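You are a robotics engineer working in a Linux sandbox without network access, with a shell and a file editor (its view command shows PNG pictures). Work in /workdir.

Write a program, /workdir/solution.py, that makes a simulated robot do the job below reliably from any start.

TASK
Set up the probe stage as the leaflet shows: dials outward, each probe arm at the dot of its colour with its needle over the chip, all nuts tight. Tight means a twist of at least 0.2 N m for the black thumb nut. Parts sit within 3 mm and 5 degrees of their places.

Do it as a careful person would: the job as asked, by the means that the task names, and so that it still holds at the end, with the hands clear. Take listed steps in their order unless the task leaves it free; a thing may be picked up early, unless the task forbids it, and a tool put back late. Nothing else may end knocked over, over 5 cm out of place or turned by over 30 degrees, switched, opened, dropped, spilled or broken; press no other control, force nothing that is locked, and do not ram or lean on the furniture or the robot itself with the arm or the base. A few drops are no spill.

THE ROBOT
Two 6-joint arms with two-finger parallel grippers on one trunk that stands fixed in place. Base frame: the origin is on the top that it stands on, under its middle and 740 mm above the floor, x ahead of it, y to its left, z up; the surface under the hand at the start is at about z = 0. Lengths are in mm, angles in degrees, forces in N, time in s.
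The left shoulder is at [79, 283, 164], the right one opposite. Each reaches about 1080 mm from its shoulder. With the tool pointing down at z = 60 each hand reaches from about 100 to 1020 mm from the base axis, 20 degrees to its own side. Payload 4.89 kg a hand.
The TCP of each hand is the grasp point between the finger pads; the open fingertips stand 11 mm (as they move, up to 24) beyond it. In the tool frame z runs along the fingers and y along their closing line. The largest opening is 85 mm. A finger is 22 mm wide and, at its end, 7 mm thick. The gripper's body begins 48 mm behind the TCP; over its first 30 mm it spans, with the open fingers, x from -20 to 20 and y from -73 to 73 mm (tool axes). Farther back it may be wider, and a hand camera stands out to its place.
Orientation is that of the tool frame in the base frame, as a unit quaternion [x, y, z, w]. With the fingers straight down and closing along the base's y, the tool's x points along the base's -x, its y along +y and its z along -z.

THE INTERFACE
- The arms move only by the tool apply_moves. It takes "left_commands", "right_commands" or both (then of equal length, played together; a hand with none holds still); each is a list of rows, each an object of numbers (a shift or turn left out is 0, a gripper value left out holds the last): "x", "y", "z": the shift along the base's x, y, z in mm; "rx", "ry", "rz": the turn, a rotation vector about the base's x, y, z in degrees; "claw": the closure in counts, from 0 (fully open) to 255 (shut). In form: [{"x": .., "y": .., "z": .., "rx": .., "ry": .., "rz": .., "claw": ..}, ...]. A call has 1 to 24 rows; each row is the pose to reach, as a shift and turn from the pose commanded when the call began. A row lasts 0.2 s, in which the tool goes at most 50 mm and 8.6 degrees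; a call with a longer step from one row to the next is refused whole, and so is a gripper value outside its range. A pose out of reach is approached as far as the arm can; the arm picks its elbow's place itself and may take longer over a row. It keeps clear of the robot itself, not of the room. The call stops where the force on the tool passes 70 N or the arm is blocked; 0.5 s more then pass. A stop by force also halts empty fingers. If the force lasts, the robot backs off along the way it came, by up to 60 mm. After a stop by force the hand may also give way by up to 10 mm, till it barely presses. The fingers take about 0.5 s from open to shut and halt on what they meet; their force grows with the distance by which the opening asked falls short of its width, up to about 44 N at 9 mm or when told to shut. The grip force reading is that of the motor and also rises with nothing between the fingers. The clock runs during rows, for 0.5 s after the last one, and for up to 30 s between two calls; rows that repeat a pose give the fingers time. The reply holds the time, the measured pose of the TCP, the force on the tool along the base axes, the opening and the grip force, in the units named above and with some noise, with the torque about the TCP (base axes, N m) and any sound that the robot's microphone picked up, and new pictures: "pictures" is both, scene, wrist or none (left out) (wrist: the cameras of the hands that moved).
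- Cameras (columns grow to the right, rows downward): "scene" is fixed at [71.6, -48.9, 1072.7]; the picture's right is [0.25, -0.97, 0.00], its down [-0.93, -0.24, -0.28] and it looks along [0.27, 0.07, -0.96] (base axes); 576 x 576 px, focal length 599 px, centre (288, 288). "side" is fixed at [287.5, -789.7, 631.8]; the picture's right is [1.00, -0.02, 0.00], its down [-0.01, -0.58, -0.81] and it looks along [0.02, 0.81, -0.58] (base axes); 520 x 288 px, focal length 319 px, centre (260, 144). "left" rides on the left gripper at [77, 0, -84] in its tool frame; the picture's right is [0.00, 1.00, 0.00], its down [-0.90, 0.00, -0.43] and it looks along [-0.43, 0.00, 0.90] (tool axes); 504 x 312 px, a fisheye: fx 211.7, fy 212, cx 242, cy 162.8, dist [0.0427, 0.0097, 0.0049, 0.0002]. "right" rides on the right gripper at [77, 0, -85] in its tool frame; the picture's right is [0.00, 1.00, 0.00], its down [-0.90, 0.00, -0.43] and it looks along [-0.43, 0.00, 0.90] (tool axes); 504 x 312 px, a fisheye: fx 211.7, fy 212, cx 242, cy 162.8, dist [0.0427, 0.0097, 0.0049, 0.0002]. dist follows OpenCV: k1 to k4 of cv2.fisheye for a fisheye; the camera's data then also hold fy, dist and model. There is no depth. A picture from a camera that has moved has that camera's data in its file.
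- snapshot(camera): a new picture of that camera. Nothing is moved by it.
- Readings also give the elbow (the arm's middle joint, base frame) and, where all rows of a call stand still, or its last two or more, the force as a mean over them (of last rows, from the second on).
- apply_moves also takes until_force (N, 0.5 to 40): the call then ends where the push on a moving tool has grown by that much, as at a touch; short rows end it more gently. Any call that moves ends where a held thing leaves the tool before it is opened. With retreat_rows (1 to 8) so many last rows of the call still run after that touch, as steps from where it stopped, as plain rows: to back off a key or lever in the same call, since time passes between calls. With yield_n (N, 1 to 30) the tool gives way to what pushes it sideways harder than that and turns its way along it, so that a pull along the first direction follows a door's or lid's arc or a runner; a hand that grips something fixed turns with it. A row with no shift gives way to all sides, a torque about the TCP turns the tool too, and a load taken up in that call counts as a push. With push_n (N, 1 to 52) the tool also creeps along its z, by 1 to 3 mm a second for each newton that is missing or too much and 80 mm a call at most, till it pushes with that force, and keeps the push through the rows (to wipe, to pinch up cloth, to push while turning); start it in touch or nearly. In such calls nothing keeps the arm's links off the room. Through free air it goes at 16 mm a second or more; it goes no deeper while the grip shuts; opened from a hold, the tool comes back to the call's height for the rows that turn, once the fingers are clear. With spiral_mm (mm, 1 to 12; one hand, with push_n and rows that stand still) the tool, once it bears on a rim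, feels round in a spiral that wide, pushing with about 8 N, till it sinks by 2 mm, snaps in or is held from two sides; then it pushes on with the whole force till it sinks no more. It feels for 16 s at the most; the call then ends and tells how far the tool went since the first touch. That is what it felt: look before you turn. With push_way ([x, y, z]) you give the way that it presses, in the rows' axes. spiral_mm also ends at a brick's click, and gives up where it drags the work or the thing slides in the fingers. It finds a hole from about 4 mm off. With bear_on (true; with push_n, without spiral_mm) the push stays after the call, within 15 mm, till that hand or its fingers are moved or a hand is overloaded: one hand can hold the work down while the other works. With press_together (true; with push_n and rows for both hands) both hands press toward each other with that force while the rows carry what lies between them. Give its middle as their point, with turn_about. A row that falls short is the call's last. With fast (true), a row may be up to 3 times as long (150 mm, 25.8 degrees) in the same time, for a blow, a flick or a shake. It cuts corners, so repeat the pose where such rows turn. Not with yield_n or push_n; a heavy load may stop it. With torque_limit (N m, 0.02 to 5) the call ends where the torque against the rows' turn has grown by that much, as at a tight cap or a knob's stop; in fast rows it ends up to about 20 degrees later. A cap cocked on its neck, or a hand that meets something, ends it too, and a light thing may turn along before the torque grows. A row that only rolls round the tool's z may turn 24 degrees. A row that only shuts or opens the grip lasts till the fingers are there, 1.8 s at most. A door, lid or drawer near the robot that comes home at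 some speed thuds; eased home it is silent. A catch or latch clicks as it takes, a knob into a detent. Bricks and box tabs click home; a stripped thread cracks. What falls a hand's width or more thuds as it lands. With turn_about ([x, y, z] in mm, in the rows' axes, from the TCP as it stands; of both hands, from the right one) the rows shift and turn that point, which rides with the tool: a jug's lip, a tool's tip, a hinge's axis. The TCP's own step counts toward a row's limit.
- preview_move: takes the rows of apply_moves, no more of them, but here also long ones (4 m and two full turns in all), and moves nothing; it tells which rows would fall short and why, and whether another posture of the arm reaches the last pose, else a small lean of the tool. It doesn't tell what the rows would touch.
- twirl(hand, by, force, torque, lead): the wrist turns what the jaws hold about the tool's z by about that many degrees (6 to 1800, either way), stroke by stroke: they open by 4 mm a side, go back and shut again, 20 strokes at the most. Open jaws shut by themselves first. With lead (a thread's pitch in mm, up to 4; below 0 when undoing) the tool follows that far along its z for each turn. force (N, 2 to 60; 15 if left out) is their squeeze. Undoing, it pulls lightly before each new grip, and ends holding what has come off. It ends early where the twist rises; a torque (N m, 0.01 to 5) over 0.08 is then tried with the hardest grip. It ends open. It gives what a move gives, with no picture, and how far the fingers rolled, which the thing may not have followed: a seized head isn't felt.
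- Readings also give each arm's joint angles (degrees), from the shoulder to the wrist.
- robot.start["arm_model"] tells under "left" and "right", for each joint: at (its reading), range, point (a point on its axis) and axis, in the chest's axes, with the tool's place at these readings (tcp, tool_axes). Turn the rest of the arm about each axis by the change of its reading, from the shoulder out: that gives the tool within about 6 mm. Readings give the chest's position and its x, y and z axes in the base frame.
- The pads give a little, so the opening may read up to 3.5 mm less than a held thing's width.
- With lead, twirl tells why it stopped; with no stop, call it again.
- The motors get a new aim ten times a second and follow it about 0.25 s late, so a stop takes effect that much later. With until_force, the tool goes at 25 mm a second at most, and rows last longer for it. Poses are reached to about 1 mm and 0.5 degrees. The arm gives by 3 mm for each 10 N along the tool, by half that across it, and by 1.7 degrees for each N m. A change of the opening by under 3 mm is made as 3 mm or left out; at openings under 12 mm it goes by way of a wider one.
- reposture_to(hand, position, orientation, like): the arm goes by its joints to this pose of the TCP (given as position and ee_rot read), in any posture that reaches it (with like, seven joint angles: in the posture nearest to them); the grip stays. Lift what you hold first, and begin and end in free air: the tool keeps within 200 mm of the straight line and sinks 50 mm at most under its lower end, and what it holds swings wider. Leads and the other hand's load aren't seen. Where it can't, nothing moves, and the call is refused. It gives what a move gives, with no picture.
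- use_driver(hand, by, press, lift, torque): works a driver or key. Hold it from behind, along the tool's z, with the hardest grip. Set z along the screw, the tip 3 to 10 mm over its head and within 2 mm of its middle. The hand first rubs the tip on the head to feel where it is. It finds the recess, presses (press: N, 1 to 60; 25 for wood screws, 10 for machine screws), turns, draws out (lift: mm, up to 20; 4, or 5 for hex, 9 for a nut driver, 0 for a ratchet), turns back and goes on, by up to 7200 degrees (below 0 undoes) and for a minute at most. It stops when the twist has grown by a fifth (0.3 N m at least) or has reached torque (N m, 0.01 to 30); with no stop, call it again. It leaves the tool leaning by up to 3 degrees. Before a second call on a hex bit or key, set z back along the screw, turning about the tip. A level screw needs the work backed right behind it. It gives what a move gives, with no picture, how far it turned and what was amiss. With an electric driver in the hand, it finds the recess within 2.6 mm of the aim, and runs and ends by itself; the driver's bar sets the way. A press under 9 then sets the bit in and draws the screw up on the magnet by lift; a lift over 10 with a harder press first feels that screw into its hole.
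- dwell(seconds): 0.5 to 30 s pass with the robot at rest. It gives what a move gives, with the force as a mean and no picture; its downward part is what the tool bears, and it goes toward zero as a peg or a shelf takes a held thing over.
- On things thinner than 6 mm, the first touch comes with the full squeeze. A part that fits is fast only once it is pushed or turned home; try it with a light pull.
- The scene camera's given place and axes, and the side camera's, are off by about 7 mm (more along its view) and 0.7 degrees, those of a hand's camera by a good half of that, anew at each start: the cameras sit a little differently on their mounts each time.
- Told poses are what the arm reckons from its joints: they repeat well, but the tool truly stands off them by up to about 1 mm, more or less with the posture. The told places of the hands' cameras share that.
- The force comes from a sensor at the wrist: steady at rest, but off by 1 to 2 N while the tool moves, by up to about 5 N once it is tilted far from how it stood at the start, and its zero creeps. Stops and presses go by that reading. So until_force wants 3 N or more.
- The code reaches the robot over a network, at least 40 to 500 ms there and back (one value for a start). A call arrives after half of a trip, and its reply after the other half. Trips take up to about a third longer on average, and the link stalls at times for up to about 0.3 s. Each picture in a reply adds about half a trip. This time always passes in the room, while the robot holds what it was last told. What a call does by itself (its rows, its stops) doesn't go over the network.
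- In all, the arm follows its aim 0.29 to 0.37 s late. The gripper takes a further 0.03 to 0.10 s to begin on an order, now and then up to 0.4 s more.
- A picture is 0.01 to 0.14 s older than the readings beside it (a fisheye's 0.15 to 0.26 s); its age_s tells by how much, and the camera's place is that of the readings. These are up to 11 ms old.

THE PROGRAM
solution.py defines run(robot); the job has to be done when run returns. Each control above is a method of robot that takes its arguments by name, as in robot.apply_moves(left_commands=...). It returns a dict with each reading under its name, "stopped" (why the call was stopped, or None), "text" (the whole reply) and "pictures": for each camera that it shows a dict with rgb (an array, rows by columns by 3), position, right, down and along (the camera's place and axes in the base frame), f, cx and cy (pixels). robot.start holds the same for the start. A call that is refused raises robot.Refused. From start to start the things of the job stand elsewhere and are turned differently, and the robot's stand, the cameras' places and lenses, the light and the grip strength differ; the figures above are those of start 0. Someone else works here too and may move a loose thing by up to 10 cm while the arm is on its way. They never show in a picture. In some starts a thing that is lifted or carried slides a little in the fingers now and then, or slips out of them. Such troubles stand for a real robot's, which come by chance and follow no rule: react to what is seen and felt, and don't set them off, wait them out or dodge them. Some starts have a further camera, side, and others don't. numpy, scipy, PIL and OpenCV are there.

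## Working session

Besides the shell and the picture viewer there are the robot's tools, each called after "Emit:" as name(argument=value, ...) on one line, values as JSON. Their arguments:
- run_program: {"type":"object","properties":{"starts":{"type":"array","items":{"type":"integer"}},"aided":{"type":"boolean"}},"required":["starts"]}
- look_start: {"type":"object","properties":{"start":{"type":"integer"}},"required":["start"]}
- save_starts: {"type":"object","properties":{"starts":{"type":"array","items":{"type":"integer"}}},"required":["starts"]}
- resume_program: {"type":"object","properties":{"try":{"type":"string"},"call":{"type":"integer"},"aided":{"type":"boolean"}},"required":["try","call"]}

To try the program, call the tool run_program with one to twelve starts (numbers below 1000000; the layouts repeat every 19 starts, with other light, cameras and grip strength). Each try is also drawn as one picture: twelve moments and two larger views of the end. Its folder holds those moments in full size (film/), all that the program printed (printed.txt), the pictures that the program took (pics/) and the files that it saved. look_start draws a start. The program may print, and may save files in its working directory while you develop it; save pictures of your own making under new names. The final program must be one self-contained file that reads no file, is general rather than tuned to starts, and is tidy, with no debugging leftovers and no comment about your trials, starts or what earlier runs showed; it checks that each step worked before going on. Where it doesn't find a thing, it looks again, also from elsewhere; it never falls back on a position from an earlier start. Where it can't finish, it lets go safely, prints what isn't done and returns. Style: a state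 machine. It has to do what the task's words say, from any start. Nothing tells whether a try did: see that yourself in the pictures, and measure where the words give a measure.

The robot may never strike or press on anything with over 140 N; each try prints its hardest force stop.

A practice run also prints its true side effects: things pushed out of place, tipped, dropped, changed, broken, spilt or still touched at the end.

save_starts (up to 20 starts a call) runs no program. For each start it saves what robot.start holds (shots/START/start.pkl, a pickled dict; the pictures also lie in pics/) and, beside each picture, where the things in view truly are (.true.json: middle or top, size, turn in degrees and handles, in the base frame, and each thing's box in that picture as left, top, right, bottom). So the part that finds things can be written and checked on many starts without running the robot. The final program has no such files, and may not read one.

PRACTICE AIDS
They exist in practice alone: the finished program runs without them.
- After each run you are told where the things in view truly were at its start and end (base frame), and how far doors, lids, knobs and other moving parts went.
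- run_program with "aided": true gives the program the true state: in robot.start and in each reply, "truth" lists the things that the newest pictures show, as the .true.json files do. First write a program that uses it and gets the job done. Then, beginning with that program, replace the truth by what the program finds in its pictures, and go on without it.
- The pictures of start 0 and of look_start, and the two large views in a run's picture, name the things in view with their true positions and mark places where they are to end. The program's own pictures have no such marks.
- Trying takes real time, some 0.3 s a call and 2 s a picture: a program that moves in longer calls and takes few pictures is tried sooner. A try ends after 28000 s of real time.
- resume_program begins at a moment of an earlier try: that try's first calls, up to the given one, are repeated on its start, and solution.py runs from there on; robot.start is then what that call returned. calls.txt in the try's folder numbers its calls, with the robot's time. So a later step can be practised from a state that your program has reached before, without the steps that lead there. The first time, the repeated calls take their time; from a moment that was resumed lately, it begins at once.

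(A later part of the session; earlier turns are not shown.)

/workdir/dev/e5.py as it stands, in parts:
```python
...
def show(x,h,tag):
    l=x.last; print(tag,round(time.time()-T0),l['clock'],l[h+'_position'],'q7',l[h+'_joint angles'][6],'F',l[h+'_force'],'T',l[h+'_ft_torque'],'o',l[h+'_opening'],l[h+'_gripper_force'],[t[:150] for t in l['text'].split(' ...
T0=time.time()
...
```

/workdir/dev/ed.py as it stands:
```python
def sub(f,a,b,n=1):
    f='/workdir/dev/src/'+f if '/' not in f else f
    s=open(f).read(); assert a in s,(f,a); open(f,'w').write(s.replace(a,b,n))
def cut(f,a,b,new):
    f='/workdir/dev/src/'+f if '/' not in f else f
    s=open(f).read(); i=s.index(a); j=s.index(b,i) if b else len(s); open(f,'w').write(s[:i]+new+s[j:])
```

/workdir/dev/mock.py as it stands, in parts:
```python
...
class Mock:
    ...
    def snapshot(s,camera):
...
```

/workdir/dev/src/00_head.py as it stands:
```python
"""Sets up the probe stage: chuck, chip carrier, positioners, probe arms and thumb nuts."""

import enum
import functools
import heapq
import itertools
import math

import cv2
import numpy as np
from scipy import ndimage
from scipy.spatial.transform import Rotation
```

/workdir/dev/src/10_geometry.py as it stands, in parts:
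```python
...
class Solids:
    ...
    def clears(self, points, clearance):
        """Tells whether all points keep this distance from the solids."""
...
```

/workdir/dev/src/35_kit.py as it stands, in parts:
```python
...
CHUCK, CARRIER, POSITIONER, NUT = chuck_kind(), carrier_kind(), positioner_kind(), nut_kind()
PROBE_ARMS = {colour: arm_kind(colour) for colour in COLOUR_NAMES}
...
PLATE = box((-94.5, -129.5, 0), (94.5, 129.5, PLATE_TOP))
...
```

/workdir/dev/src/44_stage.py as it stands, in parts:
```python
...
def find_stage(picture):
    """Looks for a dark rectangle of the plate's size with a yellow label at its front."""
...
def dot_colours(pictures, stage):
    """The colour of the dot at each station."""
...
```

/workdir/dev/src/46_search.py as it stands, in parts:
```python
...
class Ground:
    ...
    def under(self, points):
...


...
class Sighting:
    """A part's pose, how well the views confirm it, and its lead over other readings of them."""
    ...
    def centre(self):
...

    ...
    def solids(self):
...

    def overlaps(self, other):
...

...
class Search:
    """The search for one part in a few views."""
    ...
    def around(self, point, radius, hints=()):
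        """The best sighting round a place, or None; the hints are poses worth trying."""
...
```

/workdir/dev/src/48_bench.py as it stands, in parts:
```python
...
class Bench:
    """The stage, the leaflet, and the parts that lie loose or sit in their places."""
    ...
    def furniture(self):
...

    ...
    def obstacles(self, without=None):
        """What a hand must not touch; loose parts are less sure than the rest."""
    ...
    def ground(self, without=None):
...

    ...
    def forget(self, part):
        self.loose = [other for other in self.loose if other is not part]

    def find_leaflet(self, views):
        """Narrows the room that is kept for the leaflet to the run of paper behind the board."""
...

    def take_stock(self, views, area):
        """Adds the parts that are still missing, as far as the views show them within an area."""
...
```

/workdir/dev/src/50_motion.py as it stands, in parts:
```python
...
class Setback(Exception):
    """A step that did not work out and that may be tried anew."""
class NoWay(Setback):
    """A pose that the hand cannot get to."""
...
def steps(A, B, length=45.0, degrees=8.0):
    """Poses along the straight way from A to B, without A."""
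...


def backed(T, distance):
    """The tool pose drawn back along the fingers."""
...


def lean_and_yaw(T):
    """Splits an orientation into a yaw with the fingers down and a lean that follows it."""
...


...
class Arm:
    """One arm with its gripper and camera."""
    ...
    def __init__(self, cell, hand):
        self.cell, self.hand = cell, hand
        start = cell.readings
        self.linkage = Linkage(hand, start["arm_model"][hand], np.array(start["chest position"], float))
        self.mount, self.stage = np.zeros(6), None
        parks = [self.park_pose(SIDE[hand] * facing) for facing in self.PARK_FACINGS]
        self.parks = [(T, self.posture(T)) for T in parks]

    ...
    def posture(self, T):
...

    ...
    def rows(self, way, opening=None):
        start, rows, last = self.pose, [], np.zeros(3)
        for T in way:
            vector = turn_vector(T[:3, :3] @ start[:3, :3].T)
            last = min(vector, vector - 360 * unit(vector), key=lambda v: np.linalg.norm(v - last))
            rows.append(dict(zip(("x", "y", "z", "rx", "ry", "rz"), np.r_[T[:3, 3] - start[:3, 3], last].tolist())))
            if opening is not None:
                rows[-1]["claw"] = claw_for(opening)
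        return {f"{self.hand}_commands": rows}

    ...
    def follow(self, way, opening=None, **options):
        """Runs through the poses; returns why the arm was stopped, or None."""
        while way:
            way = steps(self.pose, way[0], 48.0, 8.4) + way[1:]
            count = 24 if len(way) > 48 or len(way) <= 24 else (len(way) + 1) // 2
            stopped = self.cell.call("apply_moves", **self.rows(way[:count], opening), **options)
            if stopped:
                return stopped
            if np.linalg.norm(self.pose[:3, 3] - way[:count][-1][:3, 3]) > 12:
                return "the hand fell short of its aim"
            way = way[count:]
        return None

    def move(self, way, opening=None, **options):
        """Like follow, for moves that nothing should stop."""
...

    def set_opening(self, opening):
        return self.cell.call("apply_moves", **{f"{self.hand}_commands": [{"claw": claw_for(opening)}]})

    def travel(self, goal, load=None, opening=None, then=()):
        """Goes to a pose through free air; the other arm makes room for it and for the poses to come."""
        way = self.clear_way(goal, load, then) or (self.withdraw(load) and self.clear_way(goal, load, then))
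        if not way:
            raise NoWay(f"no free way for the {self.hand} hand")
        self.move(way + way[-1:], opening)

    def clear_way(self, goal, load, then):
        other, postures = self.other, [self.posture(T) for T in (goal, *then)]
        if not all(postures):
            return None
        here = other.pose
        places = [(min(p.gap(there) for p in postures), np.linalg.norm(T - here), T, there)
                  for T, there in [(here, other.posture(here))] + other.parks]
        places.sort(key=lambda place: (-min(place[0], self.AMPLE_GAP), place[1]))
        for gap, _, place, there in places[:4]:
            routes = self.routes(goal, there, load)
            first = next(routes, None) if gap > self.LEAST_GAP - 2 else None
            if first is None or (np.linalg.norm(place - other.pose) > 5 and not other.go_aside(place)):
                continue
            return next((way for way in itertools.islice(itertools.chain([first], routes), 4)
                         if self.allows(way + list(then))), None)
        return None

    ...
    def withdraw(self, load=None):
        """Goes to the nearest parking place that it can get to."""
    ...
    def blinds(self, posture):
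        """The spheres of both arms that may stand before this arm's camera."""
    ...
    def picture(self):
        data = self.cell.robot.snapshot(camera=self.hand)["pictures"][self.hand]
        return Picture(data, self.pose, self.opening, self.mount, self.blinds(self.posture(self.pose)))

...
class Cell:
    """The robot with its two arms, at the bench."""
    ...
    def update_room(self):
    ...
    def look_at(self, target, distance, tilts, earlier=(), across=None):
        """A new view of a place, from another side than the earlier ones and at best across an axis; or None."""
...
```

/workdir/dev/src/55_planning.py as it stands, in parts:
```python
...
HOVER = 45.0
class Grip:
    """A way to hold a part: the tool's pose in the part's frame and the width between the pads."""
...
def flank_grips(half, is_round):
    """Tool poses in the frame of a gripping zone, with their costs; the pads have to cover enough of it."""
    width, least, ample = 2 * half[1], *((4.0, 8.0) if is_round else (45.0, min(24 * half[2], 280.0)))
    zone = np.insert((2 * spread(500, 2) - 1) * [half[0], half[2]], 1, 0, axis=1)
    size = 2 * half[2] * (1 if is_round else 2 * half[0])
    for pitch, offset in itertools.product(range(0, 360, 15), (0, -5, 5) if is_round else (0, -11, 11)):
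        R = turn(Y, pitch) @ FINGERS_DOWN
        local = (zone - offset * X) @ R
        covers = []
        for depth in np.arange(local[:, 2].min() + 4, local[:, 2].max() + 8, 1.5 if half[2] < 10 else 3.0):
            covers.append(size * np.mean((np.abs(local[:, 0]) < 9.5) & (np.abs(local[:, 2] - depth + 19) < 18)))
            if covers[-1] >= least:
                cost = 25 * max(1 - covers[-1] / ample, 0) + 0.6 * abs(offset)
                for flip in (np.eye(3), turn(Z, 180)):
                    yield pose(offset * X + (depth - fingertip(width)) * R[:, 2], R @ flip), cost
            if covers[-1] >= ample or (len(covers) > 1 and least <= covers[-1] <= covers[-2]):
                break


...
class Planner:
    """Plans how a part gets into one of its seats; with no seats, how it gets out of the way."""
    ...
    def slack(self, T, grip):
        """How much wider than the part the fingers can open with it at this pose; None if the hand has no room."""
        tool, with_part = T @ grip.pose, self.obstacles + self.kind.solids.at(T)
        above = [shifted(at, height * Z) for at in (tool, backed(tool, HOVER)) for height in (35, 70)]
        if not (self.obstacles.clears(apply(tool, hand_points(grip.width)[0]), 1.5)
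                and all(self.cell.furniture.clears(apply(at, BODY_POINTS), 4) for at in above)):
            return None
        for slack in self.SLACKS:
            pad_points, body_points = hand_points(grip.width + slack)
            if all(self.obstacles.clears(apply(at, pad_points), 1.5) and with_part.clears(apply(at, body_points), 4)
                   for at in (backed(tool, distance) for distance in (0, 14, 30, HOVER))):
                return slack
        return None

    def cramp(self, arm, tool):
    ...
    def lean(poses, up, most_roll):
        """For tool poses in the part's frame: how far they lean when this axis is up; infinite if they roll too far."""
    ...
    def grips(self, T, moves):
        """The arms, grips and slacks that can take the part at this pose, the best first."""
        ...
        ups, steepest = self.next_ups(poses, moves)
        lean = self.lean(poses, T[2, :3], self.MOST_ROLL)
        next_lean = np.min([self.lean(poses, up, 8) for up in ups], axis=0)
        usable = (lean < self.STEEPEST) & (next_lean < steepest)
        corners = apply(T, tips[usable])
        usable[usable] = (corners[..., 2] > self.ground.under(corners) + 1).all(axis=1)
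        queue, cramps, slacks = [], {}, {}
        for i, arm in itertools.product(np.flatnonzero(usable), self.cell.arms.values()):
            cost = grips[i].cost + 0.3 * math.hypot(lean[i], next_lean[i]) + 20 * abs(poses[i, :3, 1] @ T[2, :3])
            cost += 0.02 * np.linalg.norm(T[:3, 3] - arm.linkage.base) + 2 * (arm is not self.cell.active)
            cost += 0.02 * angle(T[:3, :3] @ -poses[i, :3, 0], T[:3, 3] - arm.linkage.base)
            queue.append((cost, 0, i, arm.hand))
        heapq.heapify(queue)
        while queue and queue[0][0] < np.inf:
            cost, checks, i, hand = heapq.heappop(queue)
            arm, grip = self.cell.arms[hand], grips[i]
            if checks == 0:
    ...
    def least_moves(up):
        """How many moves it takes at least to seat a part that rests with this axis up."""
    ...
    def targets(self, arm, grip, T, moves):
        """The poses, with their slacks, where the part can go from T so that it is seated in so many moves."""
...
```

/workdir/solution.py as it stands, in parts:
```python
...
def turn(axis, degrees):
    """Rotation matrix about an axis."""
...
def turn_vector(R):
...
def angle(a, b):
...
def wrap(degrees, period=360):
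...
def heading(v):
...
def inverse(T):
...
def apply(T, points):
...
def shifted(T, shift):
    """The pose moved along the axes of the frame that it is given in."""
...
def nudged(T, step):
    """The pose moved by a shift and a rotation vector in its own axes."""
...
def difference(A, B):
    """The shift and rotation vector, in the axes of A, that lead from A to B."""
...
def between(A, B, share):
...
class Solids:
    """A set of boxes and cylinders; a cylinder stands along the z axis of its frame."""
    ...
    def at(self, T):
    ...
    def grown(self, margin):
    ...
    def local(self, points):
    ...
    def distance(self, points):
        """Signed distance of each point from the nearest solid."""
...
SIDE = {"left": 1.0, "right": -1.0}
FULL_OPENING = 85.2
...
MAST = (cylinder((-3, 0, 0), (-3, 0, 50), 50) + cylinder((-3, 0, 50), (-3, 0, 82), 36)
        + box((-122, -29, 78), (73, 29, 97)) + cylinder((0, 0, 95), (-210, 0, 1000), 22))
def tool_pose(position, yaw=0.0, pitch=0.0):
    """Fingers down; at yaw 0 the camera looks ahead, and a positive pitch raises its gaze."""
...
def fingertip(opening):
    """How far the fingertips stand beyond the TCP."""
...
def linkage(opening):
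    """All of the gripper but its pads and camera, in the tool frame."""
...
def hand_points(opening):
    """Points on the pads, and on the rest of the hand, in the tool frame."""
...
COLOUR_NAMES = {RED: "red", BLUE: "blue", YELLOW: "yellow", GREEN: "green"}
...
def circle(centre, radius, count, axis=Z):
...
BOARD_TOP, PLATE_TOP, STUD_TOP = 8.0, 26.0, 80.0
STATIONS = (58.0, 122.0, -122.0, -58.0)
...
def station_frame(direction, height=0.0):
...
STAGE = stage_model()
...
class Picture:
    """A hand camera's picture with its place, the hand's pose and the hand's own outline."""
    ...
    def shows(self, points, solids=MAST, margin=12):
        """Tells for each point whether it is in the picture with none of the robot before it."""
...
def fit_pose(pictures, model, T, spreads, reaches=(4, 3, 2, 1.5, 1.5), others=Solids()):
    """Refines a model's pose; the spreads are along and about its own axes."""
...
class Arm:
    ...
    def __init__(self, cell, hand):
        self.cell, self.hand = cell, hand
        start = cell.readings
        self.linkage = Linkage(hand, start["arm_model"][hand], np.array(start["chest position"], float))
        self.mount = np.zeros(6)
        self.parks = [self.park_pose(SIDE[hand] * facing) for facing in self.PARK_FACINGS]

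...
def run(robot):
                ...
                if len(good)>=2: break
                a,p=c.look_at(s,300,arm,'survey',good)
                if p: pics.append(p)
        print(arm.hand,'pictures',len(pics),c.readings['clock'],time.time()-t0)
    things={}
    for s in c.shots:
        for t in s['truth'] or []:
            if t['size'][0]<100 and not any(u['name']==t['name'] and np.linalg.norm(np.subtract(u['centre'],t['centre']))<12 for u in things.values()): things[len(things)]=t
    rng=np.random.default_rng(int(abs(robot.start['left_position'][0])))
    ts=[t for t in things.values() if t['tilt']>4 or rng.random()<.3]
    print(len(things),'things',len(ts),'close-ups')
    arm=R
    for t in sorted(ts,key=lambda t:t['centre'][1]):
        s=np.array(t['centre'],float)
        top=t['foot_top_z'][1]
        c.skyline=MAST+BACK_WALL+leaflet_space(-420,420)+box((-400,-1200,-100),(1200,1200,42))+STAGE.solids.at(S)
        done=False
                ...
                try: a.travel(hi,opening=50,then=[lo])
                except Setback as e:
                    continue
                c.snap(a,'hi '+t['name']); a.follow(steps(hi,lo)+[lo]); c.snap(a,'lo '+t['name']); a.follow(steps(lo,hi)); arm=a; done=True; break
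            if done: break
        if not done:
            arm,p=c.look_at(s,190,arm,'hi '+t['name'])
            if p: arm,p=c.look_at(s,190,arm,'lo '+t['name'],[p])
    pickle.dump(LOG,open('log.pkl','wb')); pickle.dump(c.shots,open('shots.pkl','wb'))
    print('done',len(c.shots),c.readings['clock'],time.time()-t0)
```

View /workdir/start0/pics/000_scene.png

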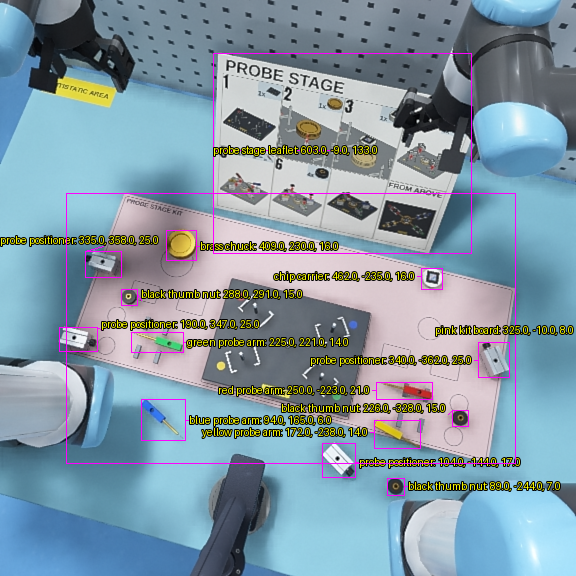

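```bash
cd /workdir; cat > /tmp/e.py <<'EOF'
import sys; sys.path.insert(0,'/workdir/dev')
from ed import *
f='55_planning.py'
sub(f,"np.arange(local[:, 2].min() + 4, local[:, 2].max() + 8,","np.arange(local[:, 2].min() + 3.5, local[:, 2].max() + 8,")
sub(f,"min(24 * half[2], 280.0)","min(21 * half[2], 280.0)")
sub(f,"hand_points(grip.width)[0]), 1.5)","hand_points(grip.width)[0]), 1.2)")
sub(f,"self.obstacles.clears(apply(at, pad_points), 1.5)","self.obstacles.clears(apply(at, pad_points), 1.2)")
sub(f,"cost = grips[i].cost + 0.3 * math.hypot(lean[i], next_lean[i]) + 20 * abs(poses[i, :3, 1] @ T[2, :3])",
      "cost = grips[i].cost + 0.8 * math.hypot(lean[i], next_lean[i]) + 20 * abs(poses[i, :3, 1] @ T[2, :3])")
sub('00_head.py',"import enum\n","import collections\nimport enum\n")
EOF
python3 /tmp/e.py
cat > dev/src/60_job.py <<'EOF'

# --------------------------------------------------------------------------------------
# The job
# --------------------------------------------------------------------------------------

class Seat:
    """Where a part belongs, in the stage's frame; rise is how far above that it meets its pin, rim or stud."""

    def __init__(self, kind, name, T, rise, below=None):
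        self.kind, self.name, self.pose, self.rise, self.below = kind, name, T, rise, below
        self.turns_freely = kind in (CHUCK, NUT)
        self.part, self.is_tight, self.is_done = None, False, False

    def poses(self, stage):
        return [stage @ self.pose @ pose(R=turn(Z, yaw)) for yaw in (range(0, 360, 30) if self.turns_freely else [0])]

    def misfit(self, stage, sighting):
        """How far a part is off sideways and in height, and by what angle."""
        T = inverse(stage @ self.pose) @ sighting.pose
        offset = apply(T, self.kind.centre) - self.kind.centre
        twist = angle(T[:3, 2], Z) if self.turns_freely else np.linalg.norm(turn_vector(T[:3, :3]))
        return math.hypot(*offset[:2]), offset[2], twist


NUT_TRAVEL, NUT_PITCH, NUT_TORQUE = 7.5, 1.25, 0.3


def leaflet_steps(colours):
    """The seats, step by step as the leaflet lists them."""
    chuck = Seat(CHUCK, "the chuck", pose((0, 0, PLATE_TOP)), 8.0)
    carrier = Seat(CARRIER, "the chip carrier", pose((0, 0, PLATE_TOP + 12), turn(Z, -90)), 4.0, chuck)
    stations = []
    for direction, colour in zip(STATIONS, colours):
        stack = [None]
        for kind, height in ((POSITIONER, 0), (PROBE_ARMS[colour], 30), (NUT, 42 + NUT_TRAVEL)):
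            stack.append(Seat(kind, f"the {kind.name} at the {COLOUR_NAMES[colour]} dot",
                              station_frame(direction, PLATE_TOP + height), STUD_TOP - PLATE_TOP - height, stack[-1]))
        stations.append(stack[1:])
    return [[chuck], [carrier], *zip(*stations)]


def creeping(T, distance, contacts):
    """Poses straight down from T, in short steps near the distances at which a touch is likely."""
    way, done = [], 0.0
    while done < distance:
        done = min(done + np.clip(min(abs(done + 1 - contact) for contact in contacts) - 1.5, 1, 4), distance)
        way.append(shifted(T, -done * Z))
    return way


class Hold:
    """A part between the fingers of an arm."""

    SLIDES = [(x, 0, z, 0, pitch, 0) for x, z in ((0, 0), (4, 0), (-4, 0), (0, 4)) for pitch in (0, 9, -9, 20, -20)]

    def __init__(self, arm, kind, planned, slack):
        self.arm, self.kind, self.planned, self.slack = arm, kind, planned, slack
        self.grip, self.origin = planned, arm.pose

    @property
    def pose(self):
        return self.arm.pose @ inverse(self.grip.pose)

    @property
    def load(self):
        return apply(inverse(self.grip.pose), self.kind.feet)

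    @property
    def is_firm(self):
        return -4.0 < self.arm.opening - self.grip.width < 2.5

    @property
    def has_slid(self):
        d = difference(self.planned.pose, self.grip.pose)
        return np.linalg.norm(d[:3]) > 4.5 or np.linalg.norm(d[3:5]) > 9

    def measure(self, bench):
        """Looks where the part sits in the fingers; returns the view."""
        if not self.is_firm:
            raise Setback(f"the {self.kind.name} has left the fingers")
        view, tool = self.arm.cell.view(self.arm), self.arm.pose
        search = bench.search(self.kind, [view])
        pivot = tool @ pose((0, 0, fingertip(self.grip.width) - 4))
        spreads = (2.0, 0.8, 0.6, 0.7, 3.0, 3.0 if self.kind is CARRIER else 0.7)
        fits = [search.sharpen(nudged(pivot, slide) @ inverse(pivot) @ self.pose, spreads, (3, 2, 1.5, 1.5), tool[:3, :3])
                for slide in self.SLIDES]
        best = max(fits, key=lambda fit: fit.merit + 25 * (fit is fits[0]))
        if best.support < 0.3:
            raise Setback(f"the {self.kind.name} is not seen where the fingers should hold it")
        self.grip = Grip(inverse(best.pose) @ tool, self.grip.width, 0.0)
        return view

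    def lower(self, distance, contacts, force):
        """Goes down until it touches something, by this distance at most."""
        self.arm.follow(creeping(self.arm.pose, distance, contacts), until_force=force)
        if not self.is_firm:
            raise Setback(f"the {self.kind.name} has left the fingers")

    def feel_for_hole(self):
        self.arm.cell.call("apply_moves", **self.arm.rows([self.arm.pose] * 2), push_n=9, spiral_mm=5, push_way=[0, 0, -1])

    def lift(self, distance):
        self.arm.move(steps(self.arm.pose, shifted(self.arm.pose, distance * Z), 10))


State = enum.Enum("State", "LOCATE CALIBRATE SURVEY CHOOSE SEARCH INSPECT GRASP CARRY SET_DOWN INSERT CHECK TIGHTEN "
                           "RECOVER REVIEW FINISH END")


class Job:
    """The state machine: each state is the method of its name, and returns the next state."""

    MOST_SETBACKS, MOST_STATES = 7, 600

    def __init__(self, robot):
        self.robot, self.cell = robot, Cell(robot)
        self.bench, self.steps = self.cell.bench, []
        self.open_seats, self.seat, self.part = [], None, None
        self.hold, self.planner, self.moves, self.target = None, None, 1, None
        self.lost_at, self.in_the_way, self.last_view = None, False, None
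        self.setbacks, self.troubles, self.banned = collections.Counter(), [], []
        self.vain_surveys, self.faults = 0, []

    def run(self):
        state = State.LOCATE
        for _ in range(self.MOST_STATES):
            if state in (State.FINISH, State.END):
                break
            state = self.advance(state)
        self.finish()

    def advance(self, state):
        try:
            return getattr(self, state.name.lower())()
        except (Setback, self.robot.Refused) as setback:
            print(f"{state.name.lower()}: {setback}")
            self.count_setback()
            return State.RECOVER if self.setbacks[None] < self.MOST_SETBACKS else State.FINISH

    def count_setback(self):
        subject = self.seat or self.part
        self.setbacks[subject and subject.kind] += 1
        if self.part is not None:
            self.troubles.append(self.part.centre)

    def locate(self):
        """Finds the stage."""
        for arm in self.cell.arms.values():
            if arm.pose[2, 3] < 335:
                arm.move(steps(arm.pose, shifted(arm.pose, (340 - arm.pose[2, 3]) * Z)))
        for hand, place in (("left", (290, 60, 300)), ("right", (290, -110, 320)), ("left", (290, 200, 330)),
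                            ("right", (320, 0, 380))):
            arm = self.cell.active = self.cell.arms[hand]
            try:
                arm.travel(tool_pose(place), opening=FULL_OPENING)
            except NoWay:
                continue
            self.bench.stage = find_stage(arm.picture())
            if self.bench.stage is not None:
                self.cell.update_room()
                return State.CALIBRATE
        raise Setback("the stage is not in sight")

    def calibrate(self):
        """Measures the stage and how each camera sits on its mount, and reads the dots."""
        stages, all_pictures = [], []
        for arm in sorted(self.cell.arms.values(), key=lambda arm: arm is not self.cell.active):
            side, middle, pictures = SIDE[arm.hand], self.bench.stage[:3, 3], []
            facing = heading(middle - arm.linkage.base) + 15 * side
            for aside, yaw, height in ((0, -100, 135), (0, 0, 135), (0, 100, 135), (110, 60, 230), (0, 50, 170), (0, -50, 170)):
                if len(pictures) < 4:
                    try:
                        arm.travel(tool_pose(middle + [0, side * aside, height], facing + side * yaw), opening=FULL_OPENING)
                    except NoWay:
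                        continue
                    pictures.append(arm.picture())
            arm.mount, stage, support = calibrate(pictures, self.bench.stage) if pictures else (arm.mount, None, 0)
            if len(pictures) < 3 or support < 0.5:
                raise Setback(f"the {arm.hand} camera's pictures do not agree on the stage")
            self.cell.active = arm
            stages.append(stage)
            all_pictures += pictures
        self.bench.stage = between(*stages, 0.5)
        self.steps = leaflet_steps(dot_colours(all_pictures, self.bench.stage))
        self.cell.update_room()
        return State.SURVEY

    def cover(self, spots, distance, views):
        """Adds views until each spot is seen from two sides."""
        for spot in spots:
            for _ in range(2):
                showing = [view for view in views if view.picture.shows(spot[None], MAST + STAGE.core.at(self.bench.stage))[0]
                           and np.linalg.norm(view.eye - spot) < distance + 100 and angle(view.eye - spot, Z) < 48]
                view = self.cell.look_at(spot, distance, (20, 5, 35), showing) if len(showing) < 2 else None
                if view is None:
                    break
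                views.append(view)
        return views

    def survey(self):
        """Looks all over the bench for the parts; farther and closer if that has been in vain."""
        y0, side = self.bench.stage[1, 3], SIDE[self.cell.active.hand]
        xs, ys = ((450, 320, 180, 40), (90, 230, 380)) if not self.vain_surveys else ((500, 380, 260, 130, 0, -100), (50, 190, 330, 480))
        spots = [np.array([x, y0 + way * y, 15.0]) for way in (side, -side) for row, y in enumerate(ys) for x in xs[::(-1) ** row]]
        spots = [spot + (PLATE.at(self.bench.stage).distance(spot)[0] < 10) * 50 * Z for spot in spots
                 if self.cell.furniture.distance(spot)[0] > 10
                 and all(np.linalg.norm((spot - arm.linkage.base)[:2]) > 110 for arm in self.cell.arms.values())]
        views = self.cover(spots, 300 - 25 * self.vain_surveys, [])
        self.bench.loose = []
        self.bench.find_leaflet(views)
        reach = 520 + 120 * bool(self.vain_surveys)
        self.bench.take_stock(views, (420 - reach, reach + 20, y0 - reach, y0 + reach))
        self.cell.update_room()
        self.vain_surveys += 1
        return State.CHOOSE

    def choose(self):
        """Picks the next part within the first step of the leaflet that is not done."""
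        self.seat, self.part, self.in_the_way = None, None, False
        for step in self.steps:
            self.open_seats = [seat for seat in step if not seat.is_done and (seat.below is None or seat.below.is_done)
                               and self.setbacks[seat.kind] < self.MOST_SETBACKS + 2 * Bench.STOCK[seat.kind]]
            self.seat = next((seat for seat in self.open_seats if seat.part), None)
            if self.seat:
                return State.CHECK
            parts = [part for part in self.bench.loose if any(seat.kind is part.kind for seat in self.open_seats)]
            if parts:
                self.part = min(parts, key=self.effort)
                return State.INSPECT
            if self.open_seats and self.vain_surveys < 3:
                return State.SURVEY
        return State.REVIEW

    def effort(self, part):
        """Near parts come first; those that lie badly, under others or where something went wrong come last."""
        others = sum((other.solids for other in self.bench.loose if other is not part), Solids())
        covered = not others.clears(apply(shifted(part.pose, 8 * Z), part.kind.cloud), 1)
        return (np.linalg.norm(part.centre - self.cell.active.pose[:3, 3]) + 300 * (part.pose[2, 2] < 0.9) + 500 * covered
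                + 400 * sum(np.linalg.norm(part.centre - place) < 40 for place in self.troubles))

    def search(self):
        """Looks round the place where a part was lost."""
        place, self.lost_at = np.r_[self.lost_at[:2], 0.0], None
        place[2] = self.bench.ground().under(place) + 12
        missing, views = sum(map(self.bench.missing, Bench.STOCK)), []
        for spots in ([place], circle(place, 100, 4)):
            self.cover(spots, 230, views)
            self.bench.take_stock(views, (place[0] - 190, place[0] + 190, place[1] - 190, place[1] + 190))
            if sum(map(self.bench.missing, Bench.STOCK)) < missing:
                break
        self.cell.update_room()
        return State.CHOOSE

    def look_closely(self, part, views):
        """Adds close views until they leave no doubt about a part's pose; returns its sighting, or None."""
        found = None
        for count in range(len(views), 5):
            from_side = part.kind.needle is not None and count % 2
            view = (self.cell.look_at(part.centre, 170, (55, 45, 35) if from_side else (35, 20, 50), views,
                                      part.pose[:3, 0] if from_side else None)
                    or self.cell.look_at(part.centre, 240, (20, 5, 35), views))
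            views += [view] if view else []
            if count > 0:
                found = self.bench.search(part.kind, views, part).around(part.centre, 14, [part.pose])
                if view is None or (found.lead > 30 if found else count > 1):
                    break
        return found

    def inspect(self):
        """Measures the chosen part, and sees whether its neighbours still lie as they did."""
        views = []
        found = self.look_closely(self.part, views)
        self.bench.forget(self.part)
        if found is None or any(found.overlaps(other) for other in self.bench.fitted):
            self.lost_at = self.part.centre
            raise Setback(f"the {self.part.kind.name} is no longer there")
        self.part = found
        self.bench.loose = [other for other in self.bench.loose if not (other.kind is found.kind and other.overlaps(found))]
        self.bench.loose.append(found)
        self.bench.revise(views, found)
        self.cell.update_room()
        return State.GRASP

    def make_plan(self):
        seats = [T for seat in self.open_seats if seat.kind is self.part.kind and not self.in_the_way
                 for T in seat.poses(self.bench.stage)]
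        self.planner = Planner(self.cell, self.part, seats, self.banned)
        for self.moves in range(Planner.least_moves(self.part.pose[2, :3]) if seats else 1, 5 if seats else 2):
            plan = self.planner.plan(self.part.pose, self.moves)
            if plan:
                return plan
        return None

    def make_room(self):
        """Turns to the nearest part that may be what keeps the fingers from the chosen one."""
        cloud = apply(self.part.pose, self.part.kind.cloud)
        gaps = [(other.solids.distance(cloud).min(), other) for other in self.bench.loose if other is not self.part]
        gap, nearest = min(gaps, key=lambda item: item[0], default=(np.inf, None))
        if gap > 45 or self.in_the_way:
            self.banned = []
            raise Setback(f"there is no way to take the {self.part.kind.name}")
        self.count_setback()
        self.part, self.in_the_way = nearest, True
        return State.INSPECT

    def grasp(self):
        """Takes the part and lifts it."""
        plan = self.make_plan()
        if plan is None:
            return self.make_room()
        (arm, grip, slack), part = plan, self.part
        tool = part.pose @ grip.pose
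        self.cell.active = arm
        try:
            arm.travel(backed(tool, HOVER), opening=grip.width + slack, then=[tool, shifted(tool, 60 * Z)])
        except NoWay:
            self.banned.append((arm, tool))
            raise
        spreads = (1.5, 1.5, 0.3, 0.3, 0.3, 0.1 if part.kind in (CHUCK, NUT) else 1.5)
        seen = self.bench.search(part.kind, [self.cell.view(arm)], part).sharpen(part.pose, spreads, (3, 2, 1.5, 1.5))
        if not seen.is_plausible or np.linalg.norm(seen.centre - part.centre) > 3.5:
            raise Setback(f"the {part.kind.name} is not where it was seen")
        tool = seen.pose @ grip.pose
        arm.move(steps(arm.pose, backed(tool, 25), 15))
        stopped = arm.follow(steps(arm.pose, tool, 3) + [tool], until_force=6)
        if stopped and np.linalg.norm(arm.pose[:3, 3] - tool[:3, 3]) > 2:
            self.banned.append((arm, tool))
            raise Setback(f"the fingers touched something on their way to the {part.kind.name}")
        arm.set_opening(0)
        hold = Hold(arm, part.kind, grip, slack)
        if not hold.is_firm:
            self.banned.append((arm, tool))
            arm.set_opening(grip.width + slack)
            raise Setback(f"the fingers did not close on the {part.kind.name} as they should")
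        self.hold = hold
        self.bench.forget(part)
        over_plate = PLATE.at(self.bench.stage).grown(15).distance(part.centre * [1, 1, 0])[0] < 0
        hold.lift(max(35.0, STUD_TOP + 12 - apply(part.pose, part.kind.feet)[:, 2].min()) if over_plate else 35.0)
        self.cell.update_room()
        return State.CARRY

    def carry(self):
        """Brings the part over its seat, or over a place from which it can be taken in a better way."""
        hold = self.hold
        hold.measure(self.bench)
        grip = hold.grip if hold.has_slid else hold.planned
        for moves in range(self.moves, 5 if self.planner.seats else 2):
            for self.target, hold.slack in itertools.islice(self.planner.targets(hold.arm, grip, hold.pose, moves), 6):
                self.seat = self.seat_at(self.target) if moves == 1 and self.planner.seats else None
                hover = shifted(self.target, (self.seat.rise + 12 if self.seat else 18) * Z)
                try:
                    hold.arm.travel(hover @ hold.grip.pose, hold.load, then=[self.target @ hold.grip.pose])
                except NoWay:
                    continue
                return State.INSERT if self.seat else State.SET_DOWN
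        self.banned.append((hold.arm, hold.origin))
        raise NoWay(f"the {hold.kind.name} cannot be brought to its place as it is held")

    def seat_at(self, T):
        return min((seat for seat in self.open_seats if seat.kind is self.hold.kind),
                   key=lambda seat: np.linalg.norm((self.bench.stage @ seat.pose - T)[:3, 3]))

    def let_go(self):
        """Opens the fingers and draws back; returns the part as it should lie now."""
        hold, self.hold = self.hold, None
        part = Sighting(hold.kind, hold.pose)
        self.bench.loose.append(part)
        hold.arm.set_opening(hold.grip.width + hold.slack)
        hold.arm.move(steps(hold.arm.pose, backed(hold.arm.pose, HOVER), 12) + [backed(hold.arm.pose, HOVER)])
        return part

    def set_down(self):
        """Puts the part down on the board."""
        hold = self.hold
        hold.measure(self.bench)
        hold.arm.move(steps(hold.arm.pose, shifted(self.target, 10 * Z) @ hold.grip.pose, 10))
        hold.lower(14.0, [10.0], 4)
        self.part = self.let_go()
        self.cell.update_room()
        return State.CHOOSE if self.in_the_way else State.INSPECT

    def stage_as_seen(self, views):
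        """The stage's pose by these views alone, which takes out most of the arm's own error."""
        others = sum((part.solids for part in self.bench.fitted), Solids())
        others += self.hold.kind.solids.at(self.hold.pose).grown(1) if self.hold else Solids()
        stage, support = fit_pose([view.picture for view in views], STAGE, self.bench.stage,
                                  (1, 1, 0.3, 0.03, 0.03, 0.15), (3, 2, 1.5, 1.5), others)
        return stage if support > 0.35 else self.bench.stage

    def line_up(self):
        """Brings the part just above its pin, rim or stud; returns the pose that it is to be lowered to."""
        hold = self.hold
        for _ in range(3):
            view = hold.measure(self.bench)
            target = self.stage_as_seen([view]) @ inverse(self.bench.stage) @ self.target
            tool = shifted(target, (self.seat.rise + 6) * Z) @ hold.grip.pose
            if angle(tool[:3, 2], -Z) > Planner.STEEPEST_AT_SEAT + 15 or not hold.arm.fits(tool):
                raise Setback(f"the {hold.kind.name} has turned in the fingers")
            aside, twist = np.linalg.norm((tool - hold.arm.pose)[:2, 3]), difference(hold.arm.pose, tool)[3:]
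            hold.arm.move(steps(hold.arm.pose, tool, 8, 4) + [tool])
            if aside < 2 and np.linalg.norm(twist) < 3:
                break
        return target

    def insert(self):
        """Lowers the part into its seat, and lets go once it has sunk home."""
        hold, seat = self.hold, self.seat

        def height():
            return (hold.pose - target)[2, 3]

        for _ in range(3):
            target = self.line_up()
            hold.lower(height() + 3, [height() - seat.rise, height()], 7)
            if height() > max(seat.rise - 3, 2):
                hold.feel_for_hole()
                hold.lower(height() + 3, [0, height()], 7)
            if height() < min(seat.rise / 2 + 0.3, 3):
                seat.part = self.let_go()
                self.last_view = self.cell.view(hold.arm)
                return State.CHECK
            hold.lift(seat.rise + 10 - height())
        raise Setback(f"{seat.name} does not go into its place")

    def check(self):
        """Sees whether the part sits as it should; if not, it counts as loose again."""
        seat, bench = self.seat, self.bench
        views, self.last_view = [self.last_view] if self.last_view else [], None
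        found = self.look_closely(seat.part, views)
        bench.forget(seat.part)
        aside, above, twist = seat.misfit(self.stage_as_seen(views), found) if found else (np.inf, 0, 0)
        if seat.kind is NUT:
            in_place = aside < 2.5 and -NUT_TRAVEL - 2.5 < above < 3.5 and twist < 10
        else:
            in_place = aside < 2.3 and abs(above) < 2.3 and twist < 4.5
        if not in_place:
            self.lost_at, seat.part = None if found else seat.part.centre, None
            bench.loose += [found] if found else []
            raise Setback(f"{seat.name} does not sit as it should")
        seat.part = Sighting(seat.kind, shifted(bench.stage @ seat.pose, above * Z * (seat.kind is NUT)))
        bench.fitted.append(seat.part)
        if seat.kind is NUT and not (seat.is_tight and above < 2.3 - NUT_TRAVEL):
            return State.TIGHTEN
        seat.is_done, self.vain_surveys, self.banned = True, 0, []
        self.cell.update_room()
        return State.CHOOSE

    def reach_nut(self):
        """Puts the open fingers of one hand round the nut on its stud; returns the arm."""
        place = apply(self.seat.part.pose, (0, 0, 5 + fingertip(26)))
        options = []
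        for arm, yaw in itertools.product(self.cell.arms.values(), range(0, 360, 30)):
            sweep = [tool_pose(place, yaw + roll) for roll in range(-120, 121, 60)]
            options.append((arm.cramp(sweep, margin=-180) + 10 * (arm is not self.cell.active) + arm.cramp(sweep[2:3], 20)
                            + 0.02 * abs(wrap(yaw - lean_and_yaw(arm.pose)[1])), arm, sweep))
        for cost, arm, sweep in sorted(options, key=lambda option: option[0])[:4]:
            try:
                arm.travel(backed(sweep[2], 30), opening=40, then=sweep[2:3], beside=sweep)
            except NoWay:
                continue
            self.cell.active = arm
            if arm.follow(steps(arm.pose, sweep[2], 4) + sweep[2:3], until_force=6):
                raise Setback("the fingers touched something on their way to the nut")
            return arm
        raise NoWay(f"no hand can get at {self.seat.name}")

    def tighten(self):
        """Screws the nut down until the wrist feels the twist that is asked for."""
        seat = self.seat
        was_stuck, seat.is_tight = seat.is_tight, False
        arm = self.reach_nut()
        top = arm.pose[2, 3]
        if was_stuck:
            self.count_setback()
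            self.cell.call("twirl", hand=arm.hand, by=-240, force=15, lead=-NUT_PITCH)
        for _ in range(3):
            stopped = self.cell.call("twirl", hand=arm.hand, by=1200, force=15, torque=NUT_TORQUE, lead=NUT_PITCH)
            if stopped or top - arm.pose[2, 3] > NUT_TRAVEL + 2:
                break
        seat.is_tight = bool(stopped) and "rose to the torque" in stopped
        seat.part.pose = shifted(seat.part.pose, (arm.pose[2, 3] - top) * Z)
        arm.set_opening(40)
        arm.move(steps(arm.pose, backed(arm.pose, HOVER), 12) + [backed(arm.pose, HOVER)])
        if not seat.is_tight:
            raise Setback(f"{seat.name} has not come tight")
        self.last_view = self.cell.view(arm)
        return State.CHECK

    def recover(self):
        """Gets the hand free and empty, so that the step can begin anew."""
        hold, arm, self.last_view = self.hold, self.cell.active, None
        if hold and hold.is_firm:
            self.put_back()
        elif hold:
            self.hold, self.lost_at = None, hold.pose[:3, 3]
            arm.set_opening(hold.grip.width + hold.slack)
        if not self.cell.skyline.clears(apply(arm.pose, hand_points(0.0)[0]), 0):
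            arm.follow(steps(arm.pose, backed(arm.pose, 40), 10), until_force=15)
        self.cell.update_room()
        if not self.steps:
            return State.LOCATE
        return State.CHOOSE if self.lost_at is None else State.SEARCH

    def put_back(self):
        """Sets the held part down on a free place, else where it came from, else where the hand is."""
        hold, failed = self.hold, self.hold.pose
        places = Planner(self.cell, Sighting(hold.kind, failed), [], []).targets(hold.arm, hold.grip, failed, 1)
        for tool in [T @ hold.grip.pose for T, _ in itertools.islice(places, 3)] + [hold.origin]:
            try:
                hold.arm.travel(shifted(tool, 25 * Z), hold.load, then=[tool])
                break
            except NoWay:
                continue
        hold.lower(hold.pose[2, 3] + 10, [25.0], 4)
        self.let_go()

    def review(self):
        """Takes a last look at every part on the stage."""
        return State.FINISH

    def finish(self):
        """Lets go of whatever is held, takes both hands clear and tells what is not done."""
        for action in [self.put_back] * bool(self.hold) + [arm.withdraw for arm in self.cell.arms.values()]:
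            try:
                action()
            except (Setback, self.robot.Refused) as setback:
                print(f"finish: {setback}")
        undone = [seat.name for step in self.steps for seat in step if not seat.is_done] if self.steps else ["everything"]
        print("Not done: " + ", ".join(undone) if undone else "The probe stage is set up and all nuts are tight.")


def run(robot):
    Job(robot).run()
EOF
cat > /tmp/e.py <<'EOF'
import sys; sys.path.insert(0,'/workdir/dev')
from ed import *
f='48_bench.py'
sub(f,"""        self.loose = [other for other in self.loose if other is not part]
""","""        self.loose, self.fitted = ([other for other in parts if other is not part] for parts in (self.loose, self.fitted))

    def revise(self, views, centre_part):
        \"\"\"Brings the neighbours of a part up to date with close views of it.\"\"\"
        middle = centre_part.centre
        for part in [p for p in self.loose if p is not centre_part and np.linalg.norm(p.centre - middle) < 130]:
            showing = [view for view in views if view.picture.shows(apply(part.pose, part.kind.feet)).mean() > 0.8]
            if len(showing) > 1:
                seen = self.search(part.kind, showing, part).sharpen(part.pose, Search.SNUG)
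                if seen.support > 0.5 and seen.is_plausible:
                    part.pose = seen.pose
                elif seen.support < 0.3 and seen.share < 0:
                    self.forget(part)
        self.take_stock(views, (middle[0] - 130, middle[0] + 130, middle[1] - 130, middle[1] + 130))
""")
f='50_motion.py'
sub(f,"def travel(self, goal, load=None, opening=None, then=()):","def travel(self, goal, load=None, opening=None, then=(), beside=()):")
sub(f,"""        way = self.clear_way(goal, load, then) or (self.withdraw(load) and self.clear_way(goal, load, then))""",
"""        ask = functools.partial(self.clear_way, goal, load, then, beside)
        way = ask() or (self.withdraw(load) and ask())""")
sub(f,"""    def clear_way(self, goal, load, then):
        other, postures = self.other, [self.posture(T) for T in (goal, *then)]""","""    def clear_way(self, goal, load, then, beside):
        other, postures = self.other, [self.posture(T) for T in (goal, *then, *beside)]""")
sub(f,"self.mount, self.stage = np.zeros(6), None","self.mount = np.zeros(6)")
EOF
python3 /tmp/e.py
cat > dev/harness.py <<'EOF'

# ---- development harness ----
import pickle, time, traceback, zlib
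np.set_printoptions(precision=1, suppress=True, linewidth=200)
_LOG = open('log.txt', 'w'); _SHOTS = []; _J = [None]; _T0 = time.time(); _STATE = ['']
def log(*a):
    c = _J[0].cell.readings['clock'] if _J[0] else 0
    print('%6.1f' % c, *a, file=_LOG, flush=True)
_print = print
def fmt(T): return '%s yaw %.1f tilt %.1f' % (T[:3, 3], heading(T[:, 0]), angle(T[:3, 2], Z))
_call = Cell.call
def call(self, name, **kw):
    stopped = _call(self, name, **kw); r = self.readings
    h = kw.get('hand') or ('left' if 'left_commands' in kw else 'right')
    opts = {k: v for k, v in kw.items() if 'commands' not in k and k != 'hand'}
    rows = kw.get(h + '_commands', [])
    extra = [t[:200] for t in r['text'].split('\n') if not t.startswith(('left_', 'right_', 'chest', 'clock', 'stopped', 'truth')) and 'joints allow' not in t]
    if opts or stopped or extra or len(rows) == 1 or VERBOSE:
        log('    ', name[:5], h[0], len(rows), opts, np.array(r[h + '_position']), 'F', np.array(r[h + '_force']), 'o', r[h + '_opening'], (stopped or '')[:110], extra or '')
    return stopped
VERBOSE = False
Cell.call = call
def picture(self):
    o = self.cell.robot.snapshot(camera=self.hand); data = o['pictures'][self.hand]; sp = self.blinds(self.posture(self.pose)); j = _J[0]
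    d = dict(data); d['rgb'] = cv2.imencode('.png', np.asarray(data['rgb'], np.uint8))[1]
    _SHOTS.append(dict(tag=_STATE[0], hand=self.hand, data=d, tool=self.pose, opening=self.opening, spheres=sp, truth=o.get('truth'), mount=self.mount,
                       clock=self.cell.readings['clock'], stage=j.bench.stage, loose=[(p.kind.name, p.pose) for p in j.bench.loose],
                       fitted=[(p.kind.name, p.pose) for p in j.bench.fitted], part=j.part and (j.part.kind.name, j.part.pose),
                       hold=j.hold and (j.hold.kind.name, j.hold.grip.pose, j.hold.planned.pose, j.hold.grip.width), seat=j.seat and (j.seat.kind.name, j.seat.pose)))
    p = Picture(data, self.pose, self.opening, self.mount, sp); p.index = len(_SHOTS) - 1
    return p
Arm.picture = picture
_MID = {CHUCK: (0, 0, 8), CARRIER: (0, 0, 7.5), POSITIONER: (6.5, 0, 17), NUT: (0, 0, 7), **{k: (-27, 0, 4.5) for k in PROBE_ARMS.values()}}
def truth_of(kind, T):
    tr = [t for t in (_SHOTS[-1]['truth'] or []) if kind.name in t['name']]
    if not tr: return ''
    m = apply(T, _MID[kind]); t = min(tr, key=lambda t: np.linalg.norm(m - t['centre']))
    return '| err %s yaw %.0f/%.0f tilt %.0f/%.0f' % (m - t['centre'], heading(T[:, 0]), t['yaw'], angle(T[:3, 2], Z), t['tilt'])
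_advance = Job.advance
def advance(self, state):
    _J[0] = self; _STATE[0] = state.name; t = time.process_time()
    log(state.name, self.seat.name if self.seat else self.part.kind.name if self.part else '', '#%d' % len(_SHOTS)) if state is not State.CHOOSE else None
    nxt = _advance(self, state)
    if state in (State.SURVEY, State.SEARCH):
        log('   missing', {k.name: self.bench.missing(k) for k in Bench.STOCK if self.bench.missing(k)})
        if state is State.SURVEY: log('   ', ' '.join('%s(%.0f,%.0f,t%.0f)' % (p.kind.name[:3], *p.centre[:2], angle(p.pose[:3, 2], Z)) for p in self.bench.loose))
    if time.process_time() - t > 8: log('   cpu %.0f' % (time.process_time() - t))
    if nxt is State.RECOVER: log('!! SETBACK')
    if STOP(self, state): return State.FINISH
    return nxt
def STOP(job, state): return False
Job.advance = advance
def print(*a): _print(*a); log('!!', *a)
_look = Job.look_closely
def look_closely(self, part, views):
    f = _look(self, part, views)
    log('   seen in', [v.picture.index for v in views], *(('%s sup %.2f share %.2f lead %.0f' % (fmt(f.pose), f.support, f.share, f.lead), truth_of(f.kind, f.pose)) if f else ('nothing',)))
    return f
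Job.look_closely = look_closely
_plan = Job.make_plan
def make_plan(self):
    r = _plan(self)
    if r:
        arm, g, sl = r; T = self.part.pose @ g.pose
        log('   plan', self.moves, arm.hand, 'lean %.0f/%.0f yaw %.0f tip %s cost %.0f slack %.0f' % (angle(T[:3, 2], -Z), angle(g.pose[:3, 2], -Z), lean_and_yaw(T)[1], apply(g.pose, (0, 0, fingertip(g.width))), g.cost, sl))
    return r
Job.make_plan = make_plan
_sharpen = Search.sharpen
def sharpen(self, T, *a, **k):
    s = _sharpen(self, T, *a, **k); _LAST.append(s); del _LAST[:-40]
    if _STATE[0] == 'GRASP': log('   hover #%d shift %s yaw %.1f sup %.2f share %.2f' % (len(_SHOTS) - 1, s.centre - apply(T, self.kind.centre), wrap(heading(s.pose[:, 0]) - heading(T[:, 0])), s.support, s.share), truth_of(self.kind, s.pose))
    return s
_LAST = []
Search.sharpen = sharpen
_measure = Hold.measure
def measure(self, bench):
    del _LAST[:]
    v = _measure(self, bench); tool = self.arm.pose
    s = min(_LAST, key=lambda s: np.abs(s.pose - self.pose).max())
    a, b = inverse(self.planned.pose), inverse(self.grip.pose)
    log('   in hand #%d fit %d shift %s turn %s sup %.2f' % (len(_SHOTS) - 1, _LAST.index(s), apply(b, self.kind.centre) - apply(a, self.kind.centre), turn_vector(b[:3, :3] @ a[:3, :3].T), s.support), truth_of(self.kind, self.pose))
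    return v
Hold.measure = measure
_seen = Job.stage_as_seen
def stage_as_seen(self, views):
    T = _seen(self, views); log('   stage', 'NOT SEEN' if T is self.bench.stage else difference(self.bench.stage, T)); return T
Job.stage_as_seen = stage_as_seen
_lower = Hold.lower
def lower(self, *a):
    _lower(self, *a); log('   lowered to', fmt(self.pose), 'height %.1f' % (self.pose - _J[0].target)[2, 3] if _J[0].target is not None else '')
Hold.lower = lower
_misfit = Seat.misfit
def misfit(self, *a):
    r = _misfit(self, *a); log('   misfit', np.array(r)); return r
Seat.misfit = misfit
_allows = Arm.allows
def allows(self, way):
    r = _allows(self, way)
    if not r: log('   preview refused', self.hand, self.pose[:3, 3], way[-1][:3, 3])
    return r
Arm.allows = allows
_run = run
def run(robot):
    try: _run(robot)
    except Exception: log(traceback.format_exc()); _print(traceback.format_exc()[-600:])
    pickle.dump(_SHOTS, open('shots.pkl', 'wb')); _print('sim %.0f s, real %.0f s, %d pictures' % (_J[0].cell.readings['clock'], time.time() - _T0, len(_SHOTS)))
EOF
cat > dev/build.sh <<'EOF'
#!/bin/sh
# usage: build.sh [harness [extra]]
cd /workdir; cat dev/src/*.py > solution.py
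for f in "$@"; do cat dev/$f.py >> solution.py; done
python3 -c "exec(open('solution.py').read())" && wc -l solution.py
EOF
chmod +x dev/build.sh
cat > dev/stop_early.py <<'EOF'
def STOP(job, state): return job.cell.readings['clock'] > 480 and state is State.CHOOSE
EOF
dev/build.sh harness stop_early
```

```text
2341 solution.py
```

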